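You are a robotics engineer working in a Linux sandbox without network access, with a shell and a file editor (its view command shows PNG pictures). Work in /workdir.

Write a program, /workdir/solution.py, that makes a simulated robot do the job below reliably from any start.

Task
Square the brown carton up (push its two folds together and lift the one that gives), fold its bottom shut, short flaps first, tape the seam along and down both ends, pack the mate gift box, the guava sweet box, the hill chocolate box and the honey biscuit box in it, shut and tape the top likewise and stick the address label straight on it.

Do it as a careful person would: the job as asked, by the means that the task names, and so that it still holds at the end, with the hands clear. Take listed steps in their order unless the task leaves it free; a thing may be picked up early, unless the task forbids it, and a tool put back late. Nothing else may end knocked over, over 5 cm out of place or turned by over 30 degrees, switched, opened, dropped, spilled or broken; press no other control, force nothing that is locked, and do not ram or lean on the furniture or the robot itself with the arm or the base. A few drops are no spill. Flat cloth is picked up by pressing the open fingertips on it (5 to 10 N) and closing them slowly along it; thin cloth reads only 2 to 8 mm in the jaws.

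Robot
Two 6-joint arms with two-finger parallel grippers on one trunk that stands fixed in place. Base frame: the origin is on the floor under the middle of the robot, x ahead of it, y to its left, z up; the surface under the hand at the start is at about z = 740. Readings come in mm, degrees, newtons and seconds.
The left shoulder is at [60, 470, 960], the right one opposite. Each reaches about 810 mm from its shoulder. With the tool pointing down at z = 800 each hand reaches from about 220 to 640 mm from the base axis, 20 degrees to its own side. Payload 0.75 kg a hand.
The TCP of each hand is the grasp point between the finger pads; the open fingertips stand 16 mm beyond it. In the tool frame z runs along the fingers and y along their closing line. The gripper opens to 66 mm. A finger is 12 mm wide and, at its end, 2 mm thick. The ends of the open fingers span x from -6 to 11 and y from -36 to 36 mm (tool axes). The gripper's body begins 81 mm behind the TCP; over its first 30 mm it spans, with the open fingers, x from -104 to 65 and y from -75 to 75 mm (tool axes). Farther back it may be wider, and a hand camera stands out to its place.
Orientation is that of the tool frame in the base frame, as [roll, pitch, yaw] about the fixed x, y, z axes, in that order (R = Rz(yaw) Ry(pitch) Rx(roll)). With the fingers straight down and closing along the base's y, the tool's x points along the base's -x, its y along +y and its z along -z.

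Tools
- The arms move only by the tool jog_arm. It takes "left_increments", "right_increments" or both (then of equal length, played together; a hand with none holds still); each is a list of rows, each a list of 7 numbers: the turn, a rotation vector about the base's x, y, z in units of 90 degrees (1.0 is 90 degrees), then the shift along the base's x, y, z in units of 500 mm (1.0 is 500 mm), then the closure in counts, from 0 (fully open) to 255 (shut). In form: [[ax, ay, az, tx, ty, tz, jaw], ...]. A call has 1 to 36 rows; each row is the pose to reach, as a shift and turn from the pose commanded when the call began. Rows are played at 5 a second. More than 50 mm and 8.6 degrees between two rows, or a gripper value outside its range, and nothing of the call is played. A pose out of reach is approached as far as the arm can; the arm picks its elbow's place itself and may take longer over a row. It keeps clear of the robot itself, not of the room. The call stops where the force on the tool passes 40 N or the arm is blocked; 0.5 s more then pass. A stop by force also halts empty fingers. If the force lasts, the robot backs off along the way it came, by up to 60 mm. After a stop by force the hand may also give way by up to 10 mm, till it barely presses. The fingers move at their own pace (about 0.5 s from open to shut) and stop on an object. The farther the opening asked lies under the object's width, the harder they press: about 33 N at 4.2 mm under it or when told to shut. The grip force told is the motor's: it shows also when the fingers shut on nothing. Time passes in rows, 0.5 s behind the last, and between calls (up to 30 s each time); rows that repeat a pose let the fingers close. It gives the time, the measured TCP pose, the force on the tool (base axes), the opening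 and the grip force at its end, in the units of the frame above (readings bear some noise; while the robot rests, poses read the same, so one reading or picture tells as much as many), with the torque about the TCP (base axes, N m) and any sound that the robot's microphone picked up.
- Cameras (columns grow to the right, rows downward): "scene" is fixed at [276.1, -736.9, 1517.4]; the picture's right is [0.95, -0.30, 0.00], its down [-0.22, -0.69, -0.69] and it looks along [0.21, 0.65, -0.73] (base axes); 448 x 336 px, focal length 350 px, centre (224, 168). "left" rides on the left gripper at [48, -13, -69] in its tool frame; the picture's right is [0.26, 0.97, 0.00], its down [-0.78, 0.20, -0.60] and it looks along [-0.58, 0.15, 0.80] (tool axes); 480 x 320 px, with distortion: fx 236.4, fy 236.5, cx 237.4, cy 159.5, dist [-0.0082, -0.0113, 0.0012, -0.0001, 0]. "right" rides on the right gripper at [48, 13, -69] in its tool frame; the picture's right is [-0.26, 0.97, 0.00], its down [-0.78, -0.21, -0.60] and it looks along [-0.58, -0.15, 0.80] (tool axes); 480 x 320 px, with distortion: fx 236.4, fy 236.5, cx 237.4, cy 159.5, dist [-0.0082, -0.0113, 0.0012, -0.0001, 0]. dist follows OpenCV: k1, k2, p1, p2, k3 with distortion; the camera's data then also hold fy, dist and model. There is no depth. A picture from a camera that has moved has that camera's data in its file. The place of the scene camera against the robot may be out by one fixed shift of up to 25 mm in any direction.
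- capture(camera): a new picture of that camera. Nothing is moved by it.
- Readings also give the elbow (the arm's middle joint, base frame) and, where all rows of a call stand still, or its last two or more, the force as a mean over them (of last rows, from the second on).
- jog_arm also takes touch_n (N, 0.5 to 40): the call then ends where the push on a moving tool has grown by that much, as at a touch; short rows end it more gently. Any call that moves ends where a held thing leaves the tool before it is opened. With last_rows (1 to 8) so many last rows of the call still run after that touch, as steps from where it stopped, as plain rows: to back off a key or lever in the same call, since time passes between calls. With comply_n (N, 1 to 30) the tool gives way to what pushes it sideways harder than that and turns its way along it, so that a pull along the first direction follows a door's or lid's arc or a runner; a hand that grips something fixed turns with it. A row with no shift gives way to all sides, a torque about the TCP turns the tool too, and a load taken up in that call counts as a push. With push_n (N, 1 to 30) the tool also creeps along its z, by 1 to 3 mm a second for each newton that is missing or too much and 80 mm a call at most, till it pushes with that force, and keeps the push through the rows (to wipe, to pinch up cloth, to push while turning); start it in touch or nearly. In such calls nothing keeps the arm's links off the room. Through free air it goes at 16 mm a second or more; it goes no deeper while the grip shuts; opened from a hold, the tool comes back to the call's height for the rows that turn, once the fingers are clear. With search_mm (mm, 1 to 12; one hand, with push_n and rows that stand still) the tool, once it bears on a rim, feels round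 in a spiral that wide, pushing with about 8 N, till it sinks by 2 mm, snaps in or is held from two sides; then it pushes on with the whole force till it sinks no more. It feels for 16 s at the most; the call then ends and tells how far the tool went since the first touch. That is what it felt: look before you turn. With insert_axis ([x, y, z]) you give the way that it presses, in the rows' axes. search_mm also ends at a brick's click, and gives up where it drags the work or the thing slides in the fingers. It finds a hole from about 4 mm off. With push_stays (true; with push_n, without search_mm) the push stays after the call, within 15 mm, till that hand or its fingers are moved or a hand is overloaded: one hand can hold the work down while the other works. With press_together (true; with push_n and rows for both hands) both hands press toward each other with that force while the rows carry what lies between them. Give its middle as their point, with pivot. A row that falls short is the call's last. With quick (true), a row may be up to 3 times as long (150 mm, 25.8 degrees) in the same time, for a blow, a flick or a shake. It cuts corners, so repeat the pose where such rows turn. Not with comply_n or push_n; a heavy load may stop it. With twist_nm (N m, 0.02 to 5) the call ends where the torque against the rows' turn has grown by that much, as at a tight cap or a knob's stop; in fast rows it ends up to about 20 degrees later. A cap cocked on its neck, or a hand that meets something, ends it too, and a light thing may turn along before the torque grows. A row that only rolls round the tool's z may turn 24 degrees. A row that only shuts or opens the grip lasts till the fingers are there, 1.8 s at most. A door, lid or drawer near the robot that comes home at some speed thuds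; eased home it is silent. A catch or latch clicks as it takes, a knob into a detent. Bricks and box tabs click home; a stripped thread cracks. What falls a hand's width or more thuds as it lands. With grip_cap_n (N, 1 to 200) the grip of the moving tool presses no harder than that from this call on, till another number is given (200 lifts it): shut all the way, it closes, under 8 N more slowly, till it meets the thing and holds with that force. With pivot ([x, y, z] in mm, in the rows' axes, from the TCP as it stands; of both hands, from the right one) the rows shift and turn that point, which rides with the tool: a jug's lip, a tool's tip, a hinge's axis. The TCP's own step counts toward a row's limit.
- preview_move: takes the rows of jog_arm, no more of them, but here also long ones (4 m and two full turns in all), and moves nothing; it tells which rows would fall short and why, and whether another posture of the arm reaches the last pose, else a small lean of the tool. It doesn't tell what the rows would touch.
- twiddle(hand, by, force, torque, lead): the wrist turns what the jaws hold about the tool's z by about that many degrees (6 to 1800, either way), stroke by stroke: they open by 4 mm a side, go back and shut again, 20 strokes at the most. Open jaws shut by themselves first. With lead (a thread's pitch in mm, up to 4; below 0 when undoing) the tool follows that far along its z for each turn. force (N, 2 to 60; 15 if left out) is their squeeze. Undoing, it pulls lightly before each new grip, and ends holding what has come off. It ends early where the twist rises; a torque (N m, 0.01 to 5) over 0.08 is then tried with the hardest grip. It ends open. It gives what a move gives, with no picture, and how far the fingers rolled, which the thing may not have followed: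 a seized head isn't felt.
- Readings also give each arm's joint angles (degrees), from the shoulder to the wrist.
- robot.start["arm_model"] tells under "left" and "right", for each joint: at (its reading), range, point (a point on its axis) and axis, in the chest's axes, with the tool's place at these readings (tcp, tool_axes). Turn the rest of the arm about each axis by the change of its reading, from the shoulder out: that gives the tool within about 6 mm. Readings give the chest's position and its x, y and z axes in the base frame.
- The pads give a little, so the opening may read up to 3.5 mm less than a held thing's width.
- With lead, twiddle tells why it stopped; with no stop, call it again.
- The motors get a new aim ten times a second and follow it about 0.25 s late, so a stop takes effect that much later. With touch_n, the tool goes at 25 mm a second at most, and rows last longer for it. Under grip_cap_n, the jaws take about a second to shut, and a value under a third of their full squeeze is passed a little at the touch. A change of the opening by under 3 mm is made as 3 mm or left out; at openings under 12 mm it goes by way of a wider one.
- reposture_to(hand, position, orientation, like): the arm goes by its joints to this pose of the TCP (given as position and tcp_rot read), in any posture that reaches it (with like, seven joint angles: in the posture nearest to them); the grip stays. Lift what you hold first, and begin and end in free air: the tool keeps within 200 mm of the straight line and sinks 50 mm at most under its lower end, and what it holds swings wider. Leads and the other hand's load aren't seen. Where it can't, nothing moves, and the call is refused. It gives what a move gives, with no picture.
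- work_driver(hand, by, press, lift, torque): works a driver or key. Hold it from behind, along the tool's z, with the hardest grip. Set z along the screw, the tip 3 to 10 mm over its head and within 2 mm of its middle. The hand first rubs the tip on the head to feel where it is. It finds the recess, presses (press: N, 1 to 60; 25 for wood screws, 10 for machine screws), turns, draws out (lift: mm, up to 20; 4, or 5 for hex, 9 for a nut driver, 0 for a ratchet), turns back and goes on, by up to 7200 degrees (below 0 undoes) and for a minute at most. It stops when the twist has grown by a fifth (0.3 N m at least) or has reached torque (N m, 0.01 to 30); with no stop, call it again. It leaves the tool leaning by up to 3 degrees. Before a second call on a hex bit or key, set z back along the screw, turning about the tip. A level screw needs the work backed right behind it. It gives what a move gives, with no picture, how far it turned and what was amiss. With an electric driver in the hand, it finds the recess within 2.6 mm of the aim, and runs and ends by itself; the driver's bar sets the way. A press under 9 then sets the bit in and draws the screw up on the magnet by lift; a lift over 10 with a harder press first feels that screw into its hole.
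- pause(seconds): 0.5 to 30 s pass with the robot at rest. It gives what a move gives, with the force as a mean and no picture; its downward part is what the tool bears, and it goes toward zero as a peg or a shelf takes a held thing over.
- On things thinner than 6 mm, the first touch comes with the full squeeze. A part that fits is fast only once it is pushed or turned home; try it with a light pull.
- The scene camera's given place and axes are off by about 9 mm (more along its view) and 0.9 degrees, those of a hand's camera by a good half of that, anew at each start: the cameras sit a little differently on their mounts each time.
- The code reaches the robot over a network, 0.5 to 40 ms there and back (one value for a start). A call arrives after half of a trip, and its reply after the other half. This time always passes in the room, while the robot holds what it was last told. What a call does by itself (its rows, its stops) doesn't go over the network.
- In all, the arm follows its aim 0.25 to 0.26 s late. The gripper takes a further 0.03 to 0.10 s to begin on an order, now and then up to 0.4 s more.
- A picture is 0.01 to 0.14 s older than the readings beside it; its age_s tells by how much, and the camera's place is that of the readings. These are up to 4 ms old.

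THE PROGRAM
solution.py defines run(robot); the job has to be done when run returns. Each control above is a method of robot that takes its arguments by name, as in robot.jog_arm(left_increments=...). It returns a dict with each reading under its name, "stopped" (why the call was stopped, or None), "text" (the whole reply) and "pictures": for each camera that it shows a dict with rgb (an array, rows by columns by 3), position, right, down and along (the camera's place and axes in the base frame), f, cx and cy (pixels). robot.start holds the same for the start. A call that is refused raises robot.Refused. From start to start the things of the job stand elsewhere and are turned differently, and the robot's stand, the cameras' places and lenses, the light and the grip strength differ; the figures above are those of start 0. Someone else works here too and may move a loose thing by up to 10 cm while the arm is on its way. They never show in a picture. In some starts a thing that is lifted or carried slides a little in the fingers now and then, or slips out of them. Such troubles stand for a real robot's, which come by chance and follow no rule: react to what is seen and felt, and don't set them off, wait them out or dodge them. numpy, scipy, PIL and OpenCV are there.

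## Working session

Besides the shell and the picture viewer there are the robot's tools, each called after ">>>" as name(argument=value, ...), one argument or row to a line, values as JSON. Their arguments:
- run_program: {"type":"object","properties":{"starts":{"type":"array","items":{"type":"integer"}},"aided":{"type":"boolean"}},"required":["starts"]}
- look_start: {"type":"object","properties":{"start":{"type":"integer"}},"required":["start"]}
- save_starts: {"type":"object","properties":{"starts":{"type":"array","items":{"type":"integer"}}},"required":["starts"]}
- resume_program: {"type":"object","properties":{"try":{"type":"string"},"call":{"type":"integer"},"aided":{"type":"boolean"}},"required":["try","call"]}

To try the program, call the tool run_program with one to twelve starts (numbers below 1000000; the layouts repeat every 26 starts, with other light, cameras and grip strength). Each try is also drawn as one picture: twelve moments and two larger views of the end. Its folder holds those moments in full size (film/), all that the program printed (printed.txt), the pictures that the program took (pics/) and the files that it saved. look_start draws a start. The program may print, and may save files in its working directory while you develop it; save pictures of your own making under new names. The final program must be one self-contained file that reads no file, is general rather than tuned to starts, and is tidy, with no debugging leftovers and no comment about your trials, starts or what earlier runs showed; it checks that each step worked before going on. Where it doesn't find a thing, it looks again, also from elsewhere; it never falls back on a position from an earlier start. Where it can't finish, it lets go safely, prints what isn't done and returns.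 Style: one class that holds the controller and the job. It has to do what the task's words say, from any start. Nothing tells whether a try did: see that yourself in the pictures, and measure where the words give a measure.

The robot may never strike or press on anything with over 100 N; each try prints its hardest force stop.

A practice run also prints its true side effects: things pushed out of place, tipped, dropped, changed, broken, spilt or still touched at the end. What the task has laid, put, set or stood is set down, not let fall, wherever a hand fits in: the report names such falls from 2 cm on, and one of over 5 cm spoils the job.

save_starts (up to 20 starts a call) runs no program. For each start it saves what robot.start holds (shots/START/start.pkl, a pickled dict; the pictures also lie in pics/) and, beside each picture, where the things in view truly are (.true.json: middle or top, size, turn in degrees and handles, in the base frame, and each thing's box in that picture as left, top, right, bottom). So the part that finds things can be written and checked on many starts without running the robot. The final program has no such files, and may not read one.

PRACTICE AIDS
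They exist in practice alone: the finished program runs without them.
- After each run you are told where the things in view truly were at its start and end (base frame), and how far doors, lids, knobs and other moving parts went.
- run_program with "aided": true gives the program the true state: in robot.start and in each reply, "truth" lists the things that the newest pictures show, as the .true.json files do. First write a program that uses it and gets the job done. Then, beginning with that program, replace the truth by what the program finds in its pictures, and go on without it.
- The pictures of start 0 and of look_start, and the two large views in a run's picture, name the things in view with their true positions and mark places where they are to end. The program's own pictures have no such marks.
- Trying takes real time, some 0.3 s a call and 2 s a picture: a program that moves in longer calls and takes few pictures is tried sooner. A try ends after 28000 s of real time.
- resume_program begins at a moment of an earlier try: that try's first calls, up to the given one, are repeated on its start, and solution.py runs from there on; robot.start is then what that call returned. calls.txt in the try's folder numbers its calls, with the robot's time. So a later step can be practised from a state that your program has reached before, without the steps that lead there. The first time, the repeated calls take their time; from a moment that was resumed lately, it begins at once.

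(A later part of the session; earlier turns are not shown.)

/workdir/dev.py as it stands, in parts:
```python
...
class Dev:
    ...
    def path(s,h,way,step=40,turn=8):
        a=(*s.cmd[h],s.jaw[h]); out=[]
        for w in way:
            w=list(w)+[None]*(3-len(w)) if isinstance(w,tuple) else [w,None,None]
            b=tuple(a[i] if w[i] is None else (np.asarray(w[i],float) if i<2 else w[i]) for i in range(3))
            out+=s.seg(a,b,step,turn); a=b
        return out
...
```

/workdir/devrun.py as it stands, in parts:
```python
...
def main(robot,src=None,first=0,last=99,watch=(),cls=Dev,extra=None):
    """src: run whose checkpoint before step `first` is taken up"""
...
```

```bash
cd /workdir; cat src/d_start.py src/z_tail.py devrun.py solution.py build.sh
```

```text
    # Finding the things

    def survey(self):
        """Finds everything on the table, and learns from these pictures how the arms' readings err."""
        stations = {LEFT: [((290, 260, 1200), (430, 130), 0), ((300, 90, 1120), (400, -110), 60),
                           ((460, 190, 1110), (430, -20), -55), ((330, 330, 1130), (430, 260), -20)],
                    RIGHT: [((290, -340, 1220), (430, -270), 0), ((400, -480, 1130), (410, -300), 55),
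                            ((330, -190, 1130), (410, -230), -60), ((370, -540, 1130), (460, -520), 10)]}
        views = []
        for station in zip(*stations.values()):
            self.travel({h: [watching(h, vec(*eye), vec(*target, TABLE), roll)]
                         for h, (eye, target, roll) in zip(HANDS, station)})
            views += [self.look(h) for h in HANDS]
        self.study(views)

    def study(self, views):
        x, y = self.cells[..., 0], self.cells[..., 1]
        place, score = self.scan(views[1::2], 'card', 10, (410, 270), range(-135, -44, 5), x > 220)
        if score < .3:
            raise RuntimeError('the flat carton is not to be seen')
        guess = place - 205 * heading(place[2])
        self.flat, _, agree = self.fit(views, lambda v: [('card', flat_shape(*v))], guess, (50, 50, 10),
                                       (32, 20, 12, 6, 4), calibrate=True)
        if agree < .5:
            raise RuntimeError('the flat carton does not look as it should')
        table = cv2.morphologyEx((self.floor_map(views, 'table', 0) > .3).astype(np.uint8), cv2.MORPH_OPEN, np.ones((7, 7)))
        self.tabletop = cv2.fillConvexPoly(np.zeros_like(table), cv2.convexHull(cv2.findNonZero(table)), 1) > 0
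        found = {name: self.seek_box(name, views, y > place[1]) for name in BOXES}
        found = {name: box for name, box in found.items() if box is not None}

        def model(v):
            return [('card', flat_shape(*v[:3]))] + [(BOXES[name][0], faces(*block((*w[:2], TABLE), w[2], BOXES[name][1])))
                                                     for name, w in zip(found, v[3:].reshape(-1, 3))]

        guess = np.r_[self.flat, np.ravel([(*box.foot[:2], box.yaw) for box in found.values()])]
        values = self.fit(views, model, guess, (50, 50, 10) * (len(found) + 1), (6, 4, 3), calibrate=True)[0]
        self.flat = values[:3]
        for name, w in zip(found, values[3:].reshape(-1, 3)):
            self.note_box(name, SimpleNamespace(foot=vec(*w[:2], TABLE), yaw=w[2], size=BOXES[name][1]))
        self.seek_label(views)
        self.seek_gun(views, y < place[1])
        self.gun_home = self.gun
        self.floor = self.floor_map(views, 'table', 0) > 0
        for box in found.values():
            self.floor |= np.hypot(x - box.foot[0], y - box.foot[1]) < 75
        self.floor &= self.tabletop
        self.goal = {h: self.corrected(h, self.aim[h], 1) for h in HANDS}

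    def seek_box(self, name, views, region=True):
        """Looks for a box on the table, lying flat or on its side."""
        colour, (length, width, height) = BOXES[name]
        best = None, .62
        for size, handicap in ((length, width, height), 0), ((length, height, width), .12):
            place, score = self.scan(views, colour, size[2], size[:2], range(0, 180, 10), self.tabletop & region)
            if score > .4:
                values, doubt, agree = self.fit(views, lambda v: [(colour, faces(*block(v[:3], v[3], size)))],
                                                (*place[:2], TABLE, place[2]), (20, 20, 1.5, 10))
                if agree - handicap > best[1] and doubt[:2].max() < 6:
                    best = SimpleNamespace(foot=vec(*values[:2], TABLE), yaw=values[3], size=size), agree - handicap
            if best[1] > .88:
                break
        return best[0]

    def note_box(self, name, box):
        self.boxes[name], self.obstacles[name] = box, block(box.foot, box.yaw, box.size)

    def seek_label(self, views):
        """Looks for the label on its feeder; its yaw points from its free end into the feeder."""
        place, score = self.scan(views, 'white', LABEL_HEIGHT, LABEL, range(-60, 61, 6),
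                                 self.tabletop & (self.cells[..., 1] > self.flat[1] - 60))
        if score < .4:
            return False
        self.label = self.fit(views, lambda v: [('white', faces(*block((*v[:2], TABLE), v[2], (*LABEL, LABEL_HEIGHT)))[:1])],
                              place, (20, 20, 10), (8, 4, 3))[0]
        foot = vec(*self.label[:2], TABLE) + 14 * heading(self.label[2])
        self.obstacles['feeder'] = block(foot, self.label[2], (144, 122, LABEL_HEIGHT + 2))
        return True

    def seek_gun(self, views, region=True):
        """Looks for the tape gun on the table, by the red of its handle and hub."""
        handle, score = self.scan(views, 'red', 42, (116, 24), range(-90, 90, 6), self.tabletop & region)
        if score < .35:
            return False
        fits = []
        for yaw in handle[2], handle[2] + 180:
            guess = vec(*handle[:2], yaw) + turn(Z * yaw) @ vec(93, 17, 0)
            fits.append(self.fit(views, lambda v: [('red', gun_shape(vec(*v[:2], TABLE + 29), turn(Z * v[2])))],
                                 guess, (25, 25, 10), (16, 8, 4, 3)))
        values, _, agree = max(fits, key=lambda fit: fit[2])
        if agree < .55:
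            return False
        self.gun = values
        self.obstacles['gun'] = block((*values[:2], TABLE), values[2], (307, 125, 58))
        return True

    def search(self, hand, what, seek, near):
        """Looks from further and further places round `near` until seek(views) succeeds."""
        views = []
        for offset in (0, 0), (0, 160), (0, -160), (130, 0), (-110, 0):
            target = vec(*(near[:2] + offset), TABLE)
            toward = unit((SHOULDER[hand] - target) * (1, 1, 0))
            poses = [watching(hand, target + toward * back + Z * 400, target) for back in range(40, 400, 40)]
            poses = [p for p in poses if leeway(hand, p) > 5]
            if poses:
                self.repose(hand, poses[0], False)
                views.append(self.look(hand))
                if seek(views):
                    return
        raise RuntimeError(f'the {what} is not to be seen')

    # The boxes

    def box_grip(self, box, end, lean, offset=0):
        """The open jaws astride a box, with the camera toward one of its ends."""
        way = heading(box.yaw) * end
        return tips_at(box.foot + way * offset + Z * (box.size[2] - 18), leaning(way, (way, lean)), OPEN)

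    def can_grip(self, hand, pose, blocks):
        return (min(leeway(hand, p) for p in (pose, backed(pose, 60), shifted(pose, 70 * Z))) > 5
                and min(clearance(self.body(hand, p), blocks) for p in (pose, backed(pose, 60))) > 5)

    def packing_ends(self, name, box):
        """The ends of a box with which the left hand can take it as it must for packing."""
        carton = block((*PACK_SPOT[:2], TABLE), PACK_SPOT[2], (200, 265, 195))
        return [end for end in (1, -1) if self.can_grip(
            LEFT, self.box_grip(box, end, *STACKS[name][1:]), self.blocks(name, 'table') + [carton])]

    def well_placed(self, name, box):
        lowest = faces(*block(box.foot, box.yaw, box.size))[..., 1].min()
        return lowest > max(105, self.flat[1] + 95) and bool(self.packing_ends(name, box))

    def parking_plan(self, name):
        """A hand, a grip and a free spot, out of the carton's way, for a box."""
        box, blocks = self.boxes[name], self.blocks(name, 'table')
        grips = [(h, end, lean) for lean in (0, 15, -15, 28, -25, 38) for h in HANDS for end in (1, -1)
                 if self.can_grip(h, self.box_grip(box, end, lean), blocks)]
        rim = np.array([(a, b, 0) for a in np.linspace(-.5, .5, 5) for b in (-.5, 0, .5)]) * box.size
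        floor = cv2.erode(self.floor.astype(np.uint8), np.ones((7, 7)))
        spots = sorted(itertools.product(range(240, 640, 15), range(150, 460, 15), range(0, 180, 15)),
                       key=lambda s: s[1] + .3 * s[0] + .4 * abs(s[2] - 90))
        for gap in (34, 24):
            for x, y, yaw in spots if grips else ():
                points = rim @ turn(Z * yaw).T + (x, y, TABLE + 10)
                cells = np.round((points - self.cells[0, 0])[:, :2] / CELL).astype(int)
                if not floor[tuple(np.minimum(cells, np.array(floor.shape) - 1).T)].all() or clearance(points, blocks) < gap:
                    continue
                spot = SimpleNamespace(foot=vec(x, y, TABLE), yaw=yaw, size=box.size)
                if self.well_placed(name, spot):
                    for (hand, end, lean), way in itertools.product(grips, (1, -1)):
                        if self.can_grip(hand, self.box_grip(spot, way, lean), blocks):
                            return hand, end, lean, spot, way
        return None

    def find_box(self, name, hand=LEFT):
        def seek(views):
            box = self.seek_box(name, views, self.cells[..., 1] > -330)
            if box:
                self.note_box(name, box)
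            return box

        self.search(hand, name, seek, self.boxes[name].foot if name in self.boxes else vec(400, 150, TABLE))

    def take_box(self, hand, name, end, lean, offset=0):
        """Looks closely at a box and grips it. Returns False if it has to be planned anew."""
        box = self.boxes[name]
        grip = self.box_grip(box, end, lean, offset)
        self.travel({hand: [max((shifted(backed(grip, back), grip[1][:, 0] * aside) for back, aside in ((105, 22), (75, 0))),
                                key=lambda p: min(leeway(hand, p), 3))]})
        near = np.linalg.norm(self.cells - box.foot, axis=2) < 150
        seen = self.seek_box(name, [self.look(hand)], near)
        if not seen:
            self.find_box(name, hand)
            return False
        seen.yaw = box.yaw + wrap(seen.yaw - box.yaw, 180)
        self.note_box(name, seen)
        grip = self.box_grip(seen, end, lean, offset)
        if norm(seen.foot - box.foot) > 18 or abs(seen.yaw - box.yaw) > 12 or seen.size != box.size:
            return False
        self.go(hand, backed(grip, 36))
        self.settle([hand])
        self.go(hand, grip, step=15)
        if self.lag(hand) @ grip[1][:, 2] < 10:
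            self.grip([hand], 0, grip_cap_n=14)
            if self.holds(hand, box.size[1]):
                del self.obstacles[name]
                self.load[hand] = (faces(*block(seen.foot, seen.yaw, seen.size)).reshape(-1, 3) - grip[0]) @ grip[1]
                return True
        self.go(hand, shifted(grip), backed(grip, 80), step=20)
        return False

    def carried(self, hand, name, stop):
        """Whether the box is still in the hand; if not, it is looked for where it fell."""
        if not stop and self.holds(hand, self.boxes[name].size[1]):
            return True
        self.load[hand] = np.zeros((0, 3))
        self.boxes[name].foot = vec(*self.tips(hand)[:2], TABLE)
        self.go(hand, backed(self.goal[hand], 40, OPEN))
        self.find_box(name, hand)
        return False

    def put_box(self, hand, pose):
        self.grip([hand], OPEN, grip_cap_n=200)
        self.load[hand] = np.zeros((0, 3))

    def park(self, name):
        """Tries to move a box to a free spot. Returns False if there is no way to."""
        plan = self.parking_plan(name)
        if not plan:
            return False
        hand, end, lean, spot, way = plan
        other = RIGHT if hand == LEFT else LEFT
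        if hand == RIGHT or self.goal[RIGHT][0][1] > -250:
            self.travel({other: [shifted(self.resting(other), -SIDE[other] * 120 * Y)]})
        if self.take_box(hand, name, end, lean):
            place = shifted(self.box_grip(spot, way, lean), 0, 0)
            stop = self.travel({hand: [shifted(self.goal[hand], 60 * Z), shifted(place, 60 * Z)]}, step=55, swing=14, hold=0)
            if self.carried(hand, name, stop) and self.carried(hand, name, self.go(hand, shifted(place, -2 * Z), step=20)):
                self.put_box(hand, place)
                self.go(hand, backed(place, 60, OPEN))
                self.note_box(name, spot)
        return True

    def make_room(self):
        """Moves the boxes that lie where the carton will be worked on."""
        for name in BOXES:
            if name not in self.boxes:
                self.find_box(name)
        for _ in range(12):
            astray = sorted((n for n in BOXES if not self.well_placed(n, self.boxes[n])), key=lambda n: -self.boxes[n].foot[1])
            if not any(self.park(name) for name in astray):
                break
        if min(box.foot[1] for box in self.boxes.values()) < 120:
            raise RuntimeError('a box is in the way and cannot be moved')

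    # The whole job

    def steps(self):
        return [('find the things', self.survey), ('make room', self.make_room)]

    def run(self):
        for name, step in self.steps():
            step()


def run(robot):
    CartonJob(robot).run()
"""development wrapper: logging, checkpoints, resume"""
import sys,os,time,pickle,glob,traceback,re
sys.path.insert(0,'/workdir')
import numpy as np, cv2
import job
from job import *
np.set_printoptions(precision=1,suppress=True,linewidth=220)
LOG=open('log.txt','w')
def log(*a): print(*a,file=LOG,flush=True)
def say(*a): print(*a); log(*a)
class Link:
    def __init__(s,robot,n=0): s.r=robot; s.start=robot.start; s.Refused=robot.Refused; s.n=n; s.truth={}; s.wall={}; s.fresh={}; s.note(robot.start)
    def note(s,r):
        s.fresh={t['name']:t for t in r.get('truth') or []}; s.truth.update(s.fresh)
    def __getattr__(s,name):
        def call(**kw):
            t=time.time(); r=getattr(s.r,name)(**kw); s.n+=1; s.wall[name]=s.wall.get(name,0)+time.time()-t; s.note(r); return r
        return call
    def brief(s):
        f=s.fresh; out=[]
        for k in ('brown carton','brown carton back wall'):
            if k in f: out.append('%s %s %s %s'%(k[13:] or 'front',f[k]['centre'],f[k].get('yaw',''),f[k].get('tilt','')))
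        out+=['%s %.0f'%(''.join(w[0] for w in n.split()[2:]),t['now']) for n,t in sorted(f.items()) if 'now' in t]
        return ' '.join(out)
def where():
    return '>'.join('%s:%d'%(f.name,f.lineno) for f in traceback.extract_stack() if f.filename.endswith('job.py') and f.name not in('go','move','grip','send','run'))[-60:]
class Dev(CartonJob):
    watch=()
    def send(self,rows,**o):
        r=super().send(rows,**o); w=where()
        extra=[l for l in self.now['text'].split('\n') if not l.startswith(('left_','right_','chest','time_s','left joints','right joints','stops so far','truth'))]
        log('#%d t%.0f %s rows %d'%(self.robot.n,self.now['time_s'],w,max(map(len,rows.values()))),*['| %s tips %s lag %s F %s w %.1f q %s'%(h[0],self.tips(h),self.lag(h),self.force(h),self.read(h)[2],self.joints(h).round().astype(int)) for h in rows],[e[:150] for e in extra] or '')
        if any(re.search(k,w) for k in self.watch): self.peek()
        elif self.robot.fresh and not w.startswith(('survey','make_room')): log('      T',self.robot.brief())
        return r
    def peek(self,cam='scene'):
        P=self.robot.capture(camera=cam)['pictures'][cam]; cv2.imwrite('p%03d.png'%self.robot.n,P['rgb'][...,::-1]); log('      P%d'%self.robot.n,self.robot.brief())
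    def view_of(self,hand,shot,joints,pose):
        pickle.dump(dict(hand=hand,shot=shot,joints=joints,pose=pose,truth=self.robot.fresh,fault=self.fault,tint=dict(self.table_tint)),open('v%03d.pkl'%self.robot.n,'wb'))
        v=super().view_of(hand,shot,joints,pose); v.n=self.robot.n; log('#%d look'%v.n,hand,where(),self.robot.brief()); return v
    def fit(self,views,model,guess,*a,**k):
        r=super().fit(views,model,guess,*a,**k); log('   fit',where(),vec(*guess),'->',r[0],'sd',r[1],'agree %.2f'%r[2])
        for v in views:
            if not hasattr(v,'im'): v.im=cv2.resize(np.uint8(v.rgb[...,::-1]),None,fx=1.5,fy=1.5)
            if len(views)>2 and (len(guess)<7 and k.get('calibrate') or len(guess)==4): continue
            for c,F in model(r[0]): cv2.polylines(v.im,[np.int32(np.clip(q*1.5+.25,-3000,3000)*8) for q in self.project(v,F)],True,(255,255,0) if r[2]>.6 else (255,0,255),1,cv2.LINE_AA,3)
            cv2.imwrite('f%03d.png'%v.n,v.im)
        return r
def startno(): return int(os.getcwd().split('start')[-1])
def main(robot,src=None,first=0,last=99,watch=(),cls=Dev,extra=None):
    """src: run whose checkpoint before step `first` is taken up"""
    link=Link(robot); j=cls(link); j.watch=watch
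    if src is not None:
        n,state=pickle.load(open(glob.glob('/workdir/runs/%03d_start%d/ck%02d.pkl'%(src,startno(),first))[0],'rb')); j.__dict__.update(state); link.n=n; j.watch=watch
    t0=time.time(); steps=j.steps()
    def check(k):
        pickle.dump((link.n,{a:b for a,b in j.__dict__.items() if a!='robot'}|{'now':{a:b for a,b in j.now.items() if a not in('pictures','truth')}}),open('ck%02d.pkl'%k,'wb'))
    try:
        for k in range(first,min(last+1,len(steps))):
            check(k); say('== step %d %s: call %d, sim %.0f, wall %.0f'%(k,steps[k][0],link.n,j.now['time_s'],time.time()-t0)); steps[k][1]()
        check(k+1); say('== end: call %d, sim %.0f, wall %.0f'%(link.n,j.now['time_s'],time.time()-t0),{a:round(b) for a,b in link.wall.items()})
        if extra: extra(j)
    except Exception as e:
        say('FAILED at call',link.n,traceback.format_exc()[-700:])
    return j
import sys; sys.path.insert(0,'/workdir')
from devrun import *
def run(robot): main(robot,last=0)
cd /workdir; cat src/[a-z]_*.py > job.py
```

```bash
cd /workdir; sed -i 's/((460, 190, 1110), (430, -20), -55)/((440, 200, 1110), (430, -20), -55)/' src/d_start.py; sh build.sh; cat > solution.py <<'E'
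import sys; sys.path.insert(0,'/workdir')
from devrun import *
def run(robot): main(robot,last=1)
E
python3 -c "import job"; cat dev.py | head -150; cat vw.py; cat /tmp/lay.py
```

```text
import re, glob, os, sys, time, pickle, json
import numpy as np, cv2
from kin import *
np.set_printoptions(precision=1,suppress=True,linewidth=200)
class Dev:
    def __init__(s,robot,src=None):
        s.robot=robot; s.r=robot.start; s.n=0; s.loose=True
        s.truth={}
        if src:
            st=pickle.load(open(glob.glob('/workdir/runs/%03d_start%d/state.pkl'%(src[0],startno()))[0],'rb'))
            s.hist={k:v for k,v in st.items() if k<=src[1]}
            s.n=src[1]; s.cmd,s.jaw,s.r=pickle.loads(st[src[1]])
        else:
            s.hist={}
            s.cmd={h:s.pose(h) for h in SIDE}; s.jaw={h:0 for h in SIDE}
        s.note(robot.start)
    def note(s,r):
        for t in r.get('truth',[]) or []: s.truth[t['name']]=t
    def save(s):
        s.hist[s.n]=pickle.dumps((s.cmd,s.jaw,{k:v for k,v in s.r.items() if k not in('pictures','truth','text')}))
        pickle.dump(s.hist,open('state.pkl','wb'))
    def call(s,name,**kw):
        r=getattr(s.robot,name)(**kw); s.n+=1; s.note(r)
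        if 'left_position' in r: s.r=r
        s.save()
        return r
    def pose(s,h): return np.array(s.r[h+'_position'],float),rpy(s.r[h+'_tcp_rot'])
    def q(s,h): return np.delete(s.r[h+'_joint angles'],2)
    def show(s,h,tag=''):
        p,R=s.pose(h); c,C=s.cmd[h]
        print('#%d %s %s p'%(s.n,tag,h[0]),p,'e',p-c,logr(R@C.T),'F',np.array(s.r.get(h+'_mean force',s.r[h+'_force'])),'w',s.r[h+'_grip_width'],'q',np.round(s.q(h)).astype(int))
    def cap(s,cam,name=None):
        r=s.call('capture',camera=cam); P=r['pictures'][cam]; s.last=r
        if name: cv2.imwrite(name+'.png',P['rgb'][...,::-1])
        return P
    def play(s,rows,quiet=False,**kw):
        """rows: {hand:[(p,R,jaw)]} absolute commanded poses"""
        n=max(len(v) for v in rows.values())
        rows={h:list(v)+[v[-1]]*(n-len(v)) for h,v in rows.items()}
        for a in range(0,n,36):
            args={}; c0=dict(s.cmd)
            for h,v in rows.items():
                c,C=s.cmd[h]
                args[h+'_increments']=[[*map(float,logr(R@C.T)/90),*map(float,(p-c)/500),float(j)] for p,R,j in v[a:a+36]]
            r=s.call('jog_arm',**args,**kw)
            for h,v in rows.items():
                p,R,j=v[a:a+36][-1]; s.cmd[h]=(p,R); s.jaw[h]=j
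            if r['stopped']:
                if not(quiet and 'as was asked' in r['stopped']): print('  STOP',r['stopped'].replace("the commanded pose now lies on the row's line, as far along as the tool got",'~').replace('the force on the tool changed by as much as was asked','touch'))
                for h,v in rows.items():
                    P=np.array([c0[h][0]]+[w[0] for w in v[a:a+36]]); Rs=[c0[h][1]]+[w[1] for w in v[a:a+36]]
                    m=re.search(r'row (\d+)',r['stopped']); k=int(m.group(1)) if m else len(P)-1
                    k=min(k,len(P)-1); u=P[k]-P[k-1]; p=s.pose(h)[0]
                    if "row's line" in r['stopped']:
                        s.cmd[h]=(P[k-1]+u*((p-P[k-1])@u/max(u@u,1e-6)),Rs[k])
                    else: s.cmd[h]=s.pose(h)
            extra=[l for l in r['text'].split('\n') if not l.startswith(('left_','right_','chest','time_s','left joints','right joints','stopped in'))]
            extra=[l for l in extra if not l.startswith('stops so far')]
            if extra: print('  ',extra)
            if any('out of reach' in l for l in extra) and not getattr(s,'lax',0): raise RuntimeError('out of reach')
            s.save()
            if r['stopped'] and 'held thing left' in r['stopped'] and s.loose:
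                k=int(re.search(r'row (\d+)',r['stopped']).group(1)); rest={h:v[min(a+k-1,n-1):] for h,v in rows.items()}
                m=max(len(s.seg((*s.cmd[h],0),v[0],20,6)) for h,v in rest.items())
                return s.play({h:s.seg((*s.cmd[h],0),v[0],n=m)+v[1:] for h,v in rest.items()},quiet,**kw)
            if r['stopped']: break
        if not quiet:
            for h in rows: s.show(h)
        return r
    def seg(s,a,b,step=40,turn=8,n=None):
        (p,R,j),(p2,R2,j2)=a,b
        w=logr(R2@R.T)
        if n is None: n=max(1,int(np.ceil(max(np.linalg.norm(p2-p)/step,np.linalg.norm(w)/turn))))
        return [(p+(p2-p)*k/n,rv(w*k/n)@R,j2) for k in range(1,n+1)]
    def path(s,h,way,step=40,turn=8):
        a=(*s.cmd[h],s.jaw[h]); out=[]
        for w in way:
            w=list(w)+[None]*(3-len(w)) if isinstance(w,tuple) else [w,None,None]
            b=tuple(a[i] if w[i] is None else (np.asarray(w[i],float) if i<2 else w[i]) for i in range(3))
            out+=s.seg(a,b,step,turn); a=b
        return out
    def go(s,h,*way,step=40,turn=8,hold=0,**kw):
        rows=s.path(h,way,step,turn); rows+=[rows[-1]]*hold
        return s.play({h:rows},**kw)
    def jpath(s,h,p,R,jaw=None,flip=False):
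        q0=s.q(h); q0i=ik(h,*s.cmd[h],flip=q0[4]<0)
        if q0i is not None and np.abs(q0i-q0).max()<30: q0=q0i
        q1=ik(h,p,R,flip)
        if margin(q1)<0: print('  UNREACHABLE',h,p,q1)
        j=s.jaw[h] if jaw is None else jaw
        for n in range(1,200):
            P=[fk(h,q0+(q1-q0)*k/n) for k in range(0,n+1)]
            if all(np.linalg.norm(a[0]-b[0])<48 and np.linalg.norm(logr(a[1]@b[1].T))<8.3 for a,b in zip(P,P[1:])): break
        return s.seg((*s.cmd[h],j),(*P[1],j),48,8.3)+[(a,b,j) for a,b in P[2:]]
    def jgo(s,h,p,R,jaw=None,flip=False,hold=0,**kw):
        rows=s.jpath(h,np.asarray(p,float),R,jaw,flip); rows+=[rows[-1]]*hold
        return s.play({h:rows},**kw)
    def repost(s,h,p,R,jaw=None,flip=None):
        if flip is None: flip=margin(ik(h,p,R,True))>margin(ik(h,p,R))+10
        q=ik(h,p,R,flip)
        r=s.call('reposture_to',hand=h,position=[float(v) for v in p],orientation=[float(v) for v in torpy(R)],like=[float(v) for v in np.insert(q,2,0)])
        s.cmd[h]=(np.asarray(p,float),R); s.save()
        if r['stopped']: print('  STOP',r['stopped'])
        s.show(h,'repost')
    def grip(s,h,j,n=3,**kw):
        return s.play({h:[(*s.cmd[h],j)]*n},**kw)
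    def lookpose(s,h,eye,at,up=None,tilt=18,roll=0):
        """tool pose whose camera is at eye and sees 'at' tilt degrees off the tool's z"""
        d=unit(np.asarray(at,float)-eye)
        if up is None: up=shoulder(h)-eye; up[2]=-400
        R=frame(d,x=up)@Rz(roll)@Ry(tilt)
        return np.asarray(eye,float)-R@A(48,13*SIDE[h],-69),R
    def carton(s):
        out=[]
        for n,t in sorted(s.truth.items()):
            if 'now' in t: out.append('%s %.0f'%(''.join(w[0] for w in n.split()[2:]),t['now']))
        c=s.truth.get('brown carton',{})
        print('  carton',c.get('centre'),'yaw',c.get('yaw'),'tilt',c.get('tilt'),' '.join(out))

    def both(s,L,Rr,step=40,turn=8,hold=0,**kw):
        """L, Rr: lists of waypoints of equal length"""
        rows={'left':[],'right':[]}; a={h:(*s.cmd[h],s.jaw[h]) for h in rows}
        for wl,wr in zip(L,Rr):
            b={}
            for h,w in (('left',wl),('right',wr)):
                w=list(w)+[None]*(3-len(w)) if isinstance(w,tuple) else [w,None,None]
                b[h]=tuple(a[h][i] if w[i] is None else (np.asarray(w[i],float) if i<2 else w[i]) for i in range(3))
            n=max(len(s.seg(a[h],b[h],step,turn)) for h in rows)
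            for h in rows: rows[h]+=s.seg(a[h],b[h],n=n)
            a=b
        for h in rows: rows[h]+=[rows[h][-1]]*hold
        return s.play(rows,**kw)
    def c(s,h): return s.cmd[h][0]
    def tip(s,h,t): p,R=s.pose(h); return p+R@t
    def settle(s,goals,tol=1.0,n=5,rot=True):
        """goals {h:(p,R)}: corrects the command till the reading is at the goal"""
        for k in range(n):
            rows={}; bad=False
            for h,(p,R) in goals.items():
                m,M=s.pose(h); c,C=s.cmd[h]; e=p-m; w=logr(R@M.T)*rot
                bad|=np.linalg.norm(e)>tol
                rows[h]=s.seg((c,C,s.jaw[h]),(c+e,rv(w)@C,s.jaw[h]))
            if not bad: return
            s.play(rows,quiet=True)
    def follow(s,ways,off=None,gain=0.7,cap=45,fmax=32,step=8,turn=5,log=False):
        """ways {h:[(p,R,jaw)]}: one call a waypoint, the command led by the lag that was read"""
        off=off or {h:np.zeros(3) for h in ways}
        for k in range(len(next(iter(ways.values())))):
            b={h:(v[k][0]+off[h],v[k][1],v[k][2] if len(v[k])>2 else s.jaw[h]) for h,v in ways.items()}
            n=max(len(s.seg((*s.cmd[h],0),b[h],step,turn)) for h in b)
import sys,cv2,numpy as np,glob
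# usage: vw.py run cols scale name1 name2 ...   (names ending with ~ are turned by 180)
def main(run,cols,scale,names,out='view/a.png'):
    import os
    if os.path.exists(out): os.remove(out)
    R=glob.glob('/workdir/runs/%03d_%s'%(int(run.split('_')[0]),'start'+run.split('_')[1] if '_' in run else '*'))[0]+'/'
    fs=[]
    for n in names:
        fl=n.endswith('~'); n=n.rstrip('~')
        fs+=[(f,fl) for f in sorted(glob.glob(R+n+'.png'))]
    ims=[]
    for f,fl in fs:
        i=cv2.imread(f)
        if fl: i=np.ascontiguousarray(i[::-1,::-1])
        i=cv2.resize(i,None,fx=scale,fy=scale,interpolation=cv2.INTER_CUBIC if scale>1 else cv2.INTER_AREA)
        cv2.putText(i,f.split('/')[-1][:-4],(3,14),cv2.FONT_HERSHEY_SIMPLEX,0.5,(0,255,255),1); ims.append(i)
    h=max(i.shape[0] for i in ims); w=max(i.shape[1] for i in ims)
    M=np.zeros(((len(ims)+cols-1)//cols*h,cols*w,3),np.uint8)
    for k,i in enumerate(ims):
        r,c=divmod(k,cols); M[r*h:r*h+i.shape[0],c*w:c*w+i.shape[1]]=i
    cv2.imwrite(out,M)
if __name__=='__main__': main(sys.argv[1],int(sys.argv[2]),float(sys.argv[3]),sys.argv[4:])
import sys; sys.path.insert(0,'/workdir')
import json,numpy as np
for s in range(26):
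    T={}
    for c in ['scene','left','right']:
        for t in json.load(open(f'/workdir/shots/{s}/pics/000_{c}.true.json'))['things']: T[t['name']]=t
    def f(n):
        t=T.get(n)
        return '      -      ' if not t else '%3d,%4d/%4d'%(*t['centre'][:2],t.get('yaw',999))
    sc=json.load(open(f'/workdir/shots/{s}/pics/000_scene.json'))['position']
    print('%2d'%s,f('brown carton'),'|',f('brown carton back wall'),'| gun',f('red tape gun'),'| fd',f('label feeder'),'|',f('mate gift box'),f('guava sweet box'),f('hill chocolate box'),f('honey biscuit box'),'cam',np.round(sc).astype(int))
```

>>> run_program(
  starts=[0],
  aided=true,
)

```text
start 0: the program ran to its end; ended at 101 s after 110 calls; force stops 0; side effects: none; picture: runs/071_start0/film.png
truly, at the start (base frame, mm): brown carton middle [420.0, -165.0, 742.0], turned -90.0 degrees; mate gift box middle [330.0, 25.0, 760.0], turned 0.0 degrees; brown carton inside top [375.0, -165.0, 828.0], turned -90.0 degrees; guava sweet box middle [326.0, 167.0, 757.0], turned 131.0 degrees; hill chocolate box middle [481.0, 93.0, 753.0], turned -162.0 degrees; honey biscuit box middle [497.0, 194.0, 760.0], turned -89.0 degrees; address label middle [590.0, 80.0, 815.0], turned -90.0 degrees; brown carton left bottom flap middle [330.0, -130.0, 749.0], turned to 0.0 degrees (shut 90.0, open 0.0); brown carton front bottom flap middle [326.0, -165.0, 742.0], turned to 0.0 degrees (shut 90.0, open 0.0); brown carton left wall middle [420.0, -130.0, 749.0], turned to 2.0 degrees (shut 90.0, open 0.0); label feeder middle [616.0, 80.0, 777.0], turned -90.0 degrees; brown carton back bottom flap middle [326.0, -335.0, 752.0], turned to 0.0 degrees (shut 90.0, open 0.0); brown carton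 left top flap middle [510.0, -130.0, 749.0], turned to 0.0 degrees (shut 90.0, open 0.0); brown carton front top flap middle [514.0, -165.0, 742.0], turned to 0.0 degrees (shut 90.0, open 0.0); brown carton back wall middle [420.0, -335.0, 752.0], turned to 178.0 degrees (shut 90.0, open 0.0); brown carton right bottom flap middle [330.0, -370.0, 745.0], turned to -0.0 degrees (shut 90.0, open 0.0)
truly, at the end (base frame, mm): brown carton middle [420.0, -165.0, 742.0], turned -90.0 degrees; mate gift box middle [330.0, 25.0, 760.0], turned 0.0 degrees; guava sweet box middle [301.0, 170.0, 757.0], turned 90.0 degrees; hill chocolate box middle [481.0, 93.0, 753.0], turned -162.0 degrees; honey biscuit box middle [497.0, 194.0, 760.0], turned -89.0 degrees; address label middle [590.0, 80.0, 815.0], turned -90.0 degrees; label feeder middle [616.0, 80.0, 777.0], turned -90.0 degrees; brown carton left top flap middle [510.0, -130.0, 749.0], turned to 0.0 degrees (shut 90.0, open 0.0); brown carton left wall middle [420.0, -130.0, 749.0], turned to 2.0 degrees (shut 90.0, open 0.0); brown carton front top flap middle [514.0, -165.0, 742.0], turned to 0.0 degrees (shut 90.0, open 0.0); brown carton left bottom flap middle [330.0, -130.0, 749.0], turned to 0.0 degrees (shut 90.0, open 0.0); red tape gun middle [444.0, -606.0, 769.0], turned 10.0 degrees; brown carton front bottom flap middle [326.0, -165.0, 742.0], turned to 0.0 degrees (shut 90.0, open 0.0); brown carton right wall middle [420.0, -370.0, 745.0], turned to 2.0 degrees (shut 90.0, open 0.0); brown carton right bottom flap middle [330.0, -370.0, 745.0], turned to -0.0 degrees (shut 90.0, open 0.0); brown carton back wall middle [420.0, -335.0, 752.0], turned to 178.0 degrees (shut 90.0, open 0.0)
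truly, parts that move: brown carton left bottom flap turns from 90 (shut) to 0 (open) degrees: 0 at the start, 0 to 0 on the way, 0 at the end; brown carton front bottom flap turns from 90 (shut) to 0 (open) degrees: 0 at the start, 0 to 0 on the way, 0 at the end; brown carton left wall turns from 90 (shut) to 0 (open) degrees: 2 at the start, 2 to 2 on the way, 2 at the end; brown carton back bottom flap turns from 90 (shut) to 0 (open) degrees: 0 at the start, 0 to 0 on the way, 0 at the end; brown carton left top flap turns from 90 (shut) to 0 (open) degrees: 0 at the start, 0 to 0 on the way, 0 at the end; brown carton front top flap turns from 90 (shut) to 0 (open) degrees: 0 at the start, 0 to 0 on the way, 0 at the end; brown carton back wall turns from 90 (shut) to 0 (open) degrees: 178 at the start, 178 to 178 on the way, 178 at the end; brown carton right bottom flap turns from 90 (shut) to 0 (open) degrees: -0 at the start, -0 to -0 on the way, -0 at the end
== step 0 find the things: call 0, sim 0, wall 0
== step 1 make room: call 12, sim 9, wall 38
FAILED at call 110 Traceback (most recent call last):
  File "/workdir/devrun.py", line 60, in main
    check(k); say('== step %d %s: call %d, sim %.0f, wall %.0f'%(k,steps[k][0],link.n,j.now['time_s'],time.time()-t0)); steps[k][1]()
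                                                                                                                        ~~~~~~~~~~~^^
  File "/workdir/job.py", line 824, in make_room
    raise RuntimeError('a box is in the way and cannot be moved')
RuntimeError: a box is in the way and cannot be moved
```

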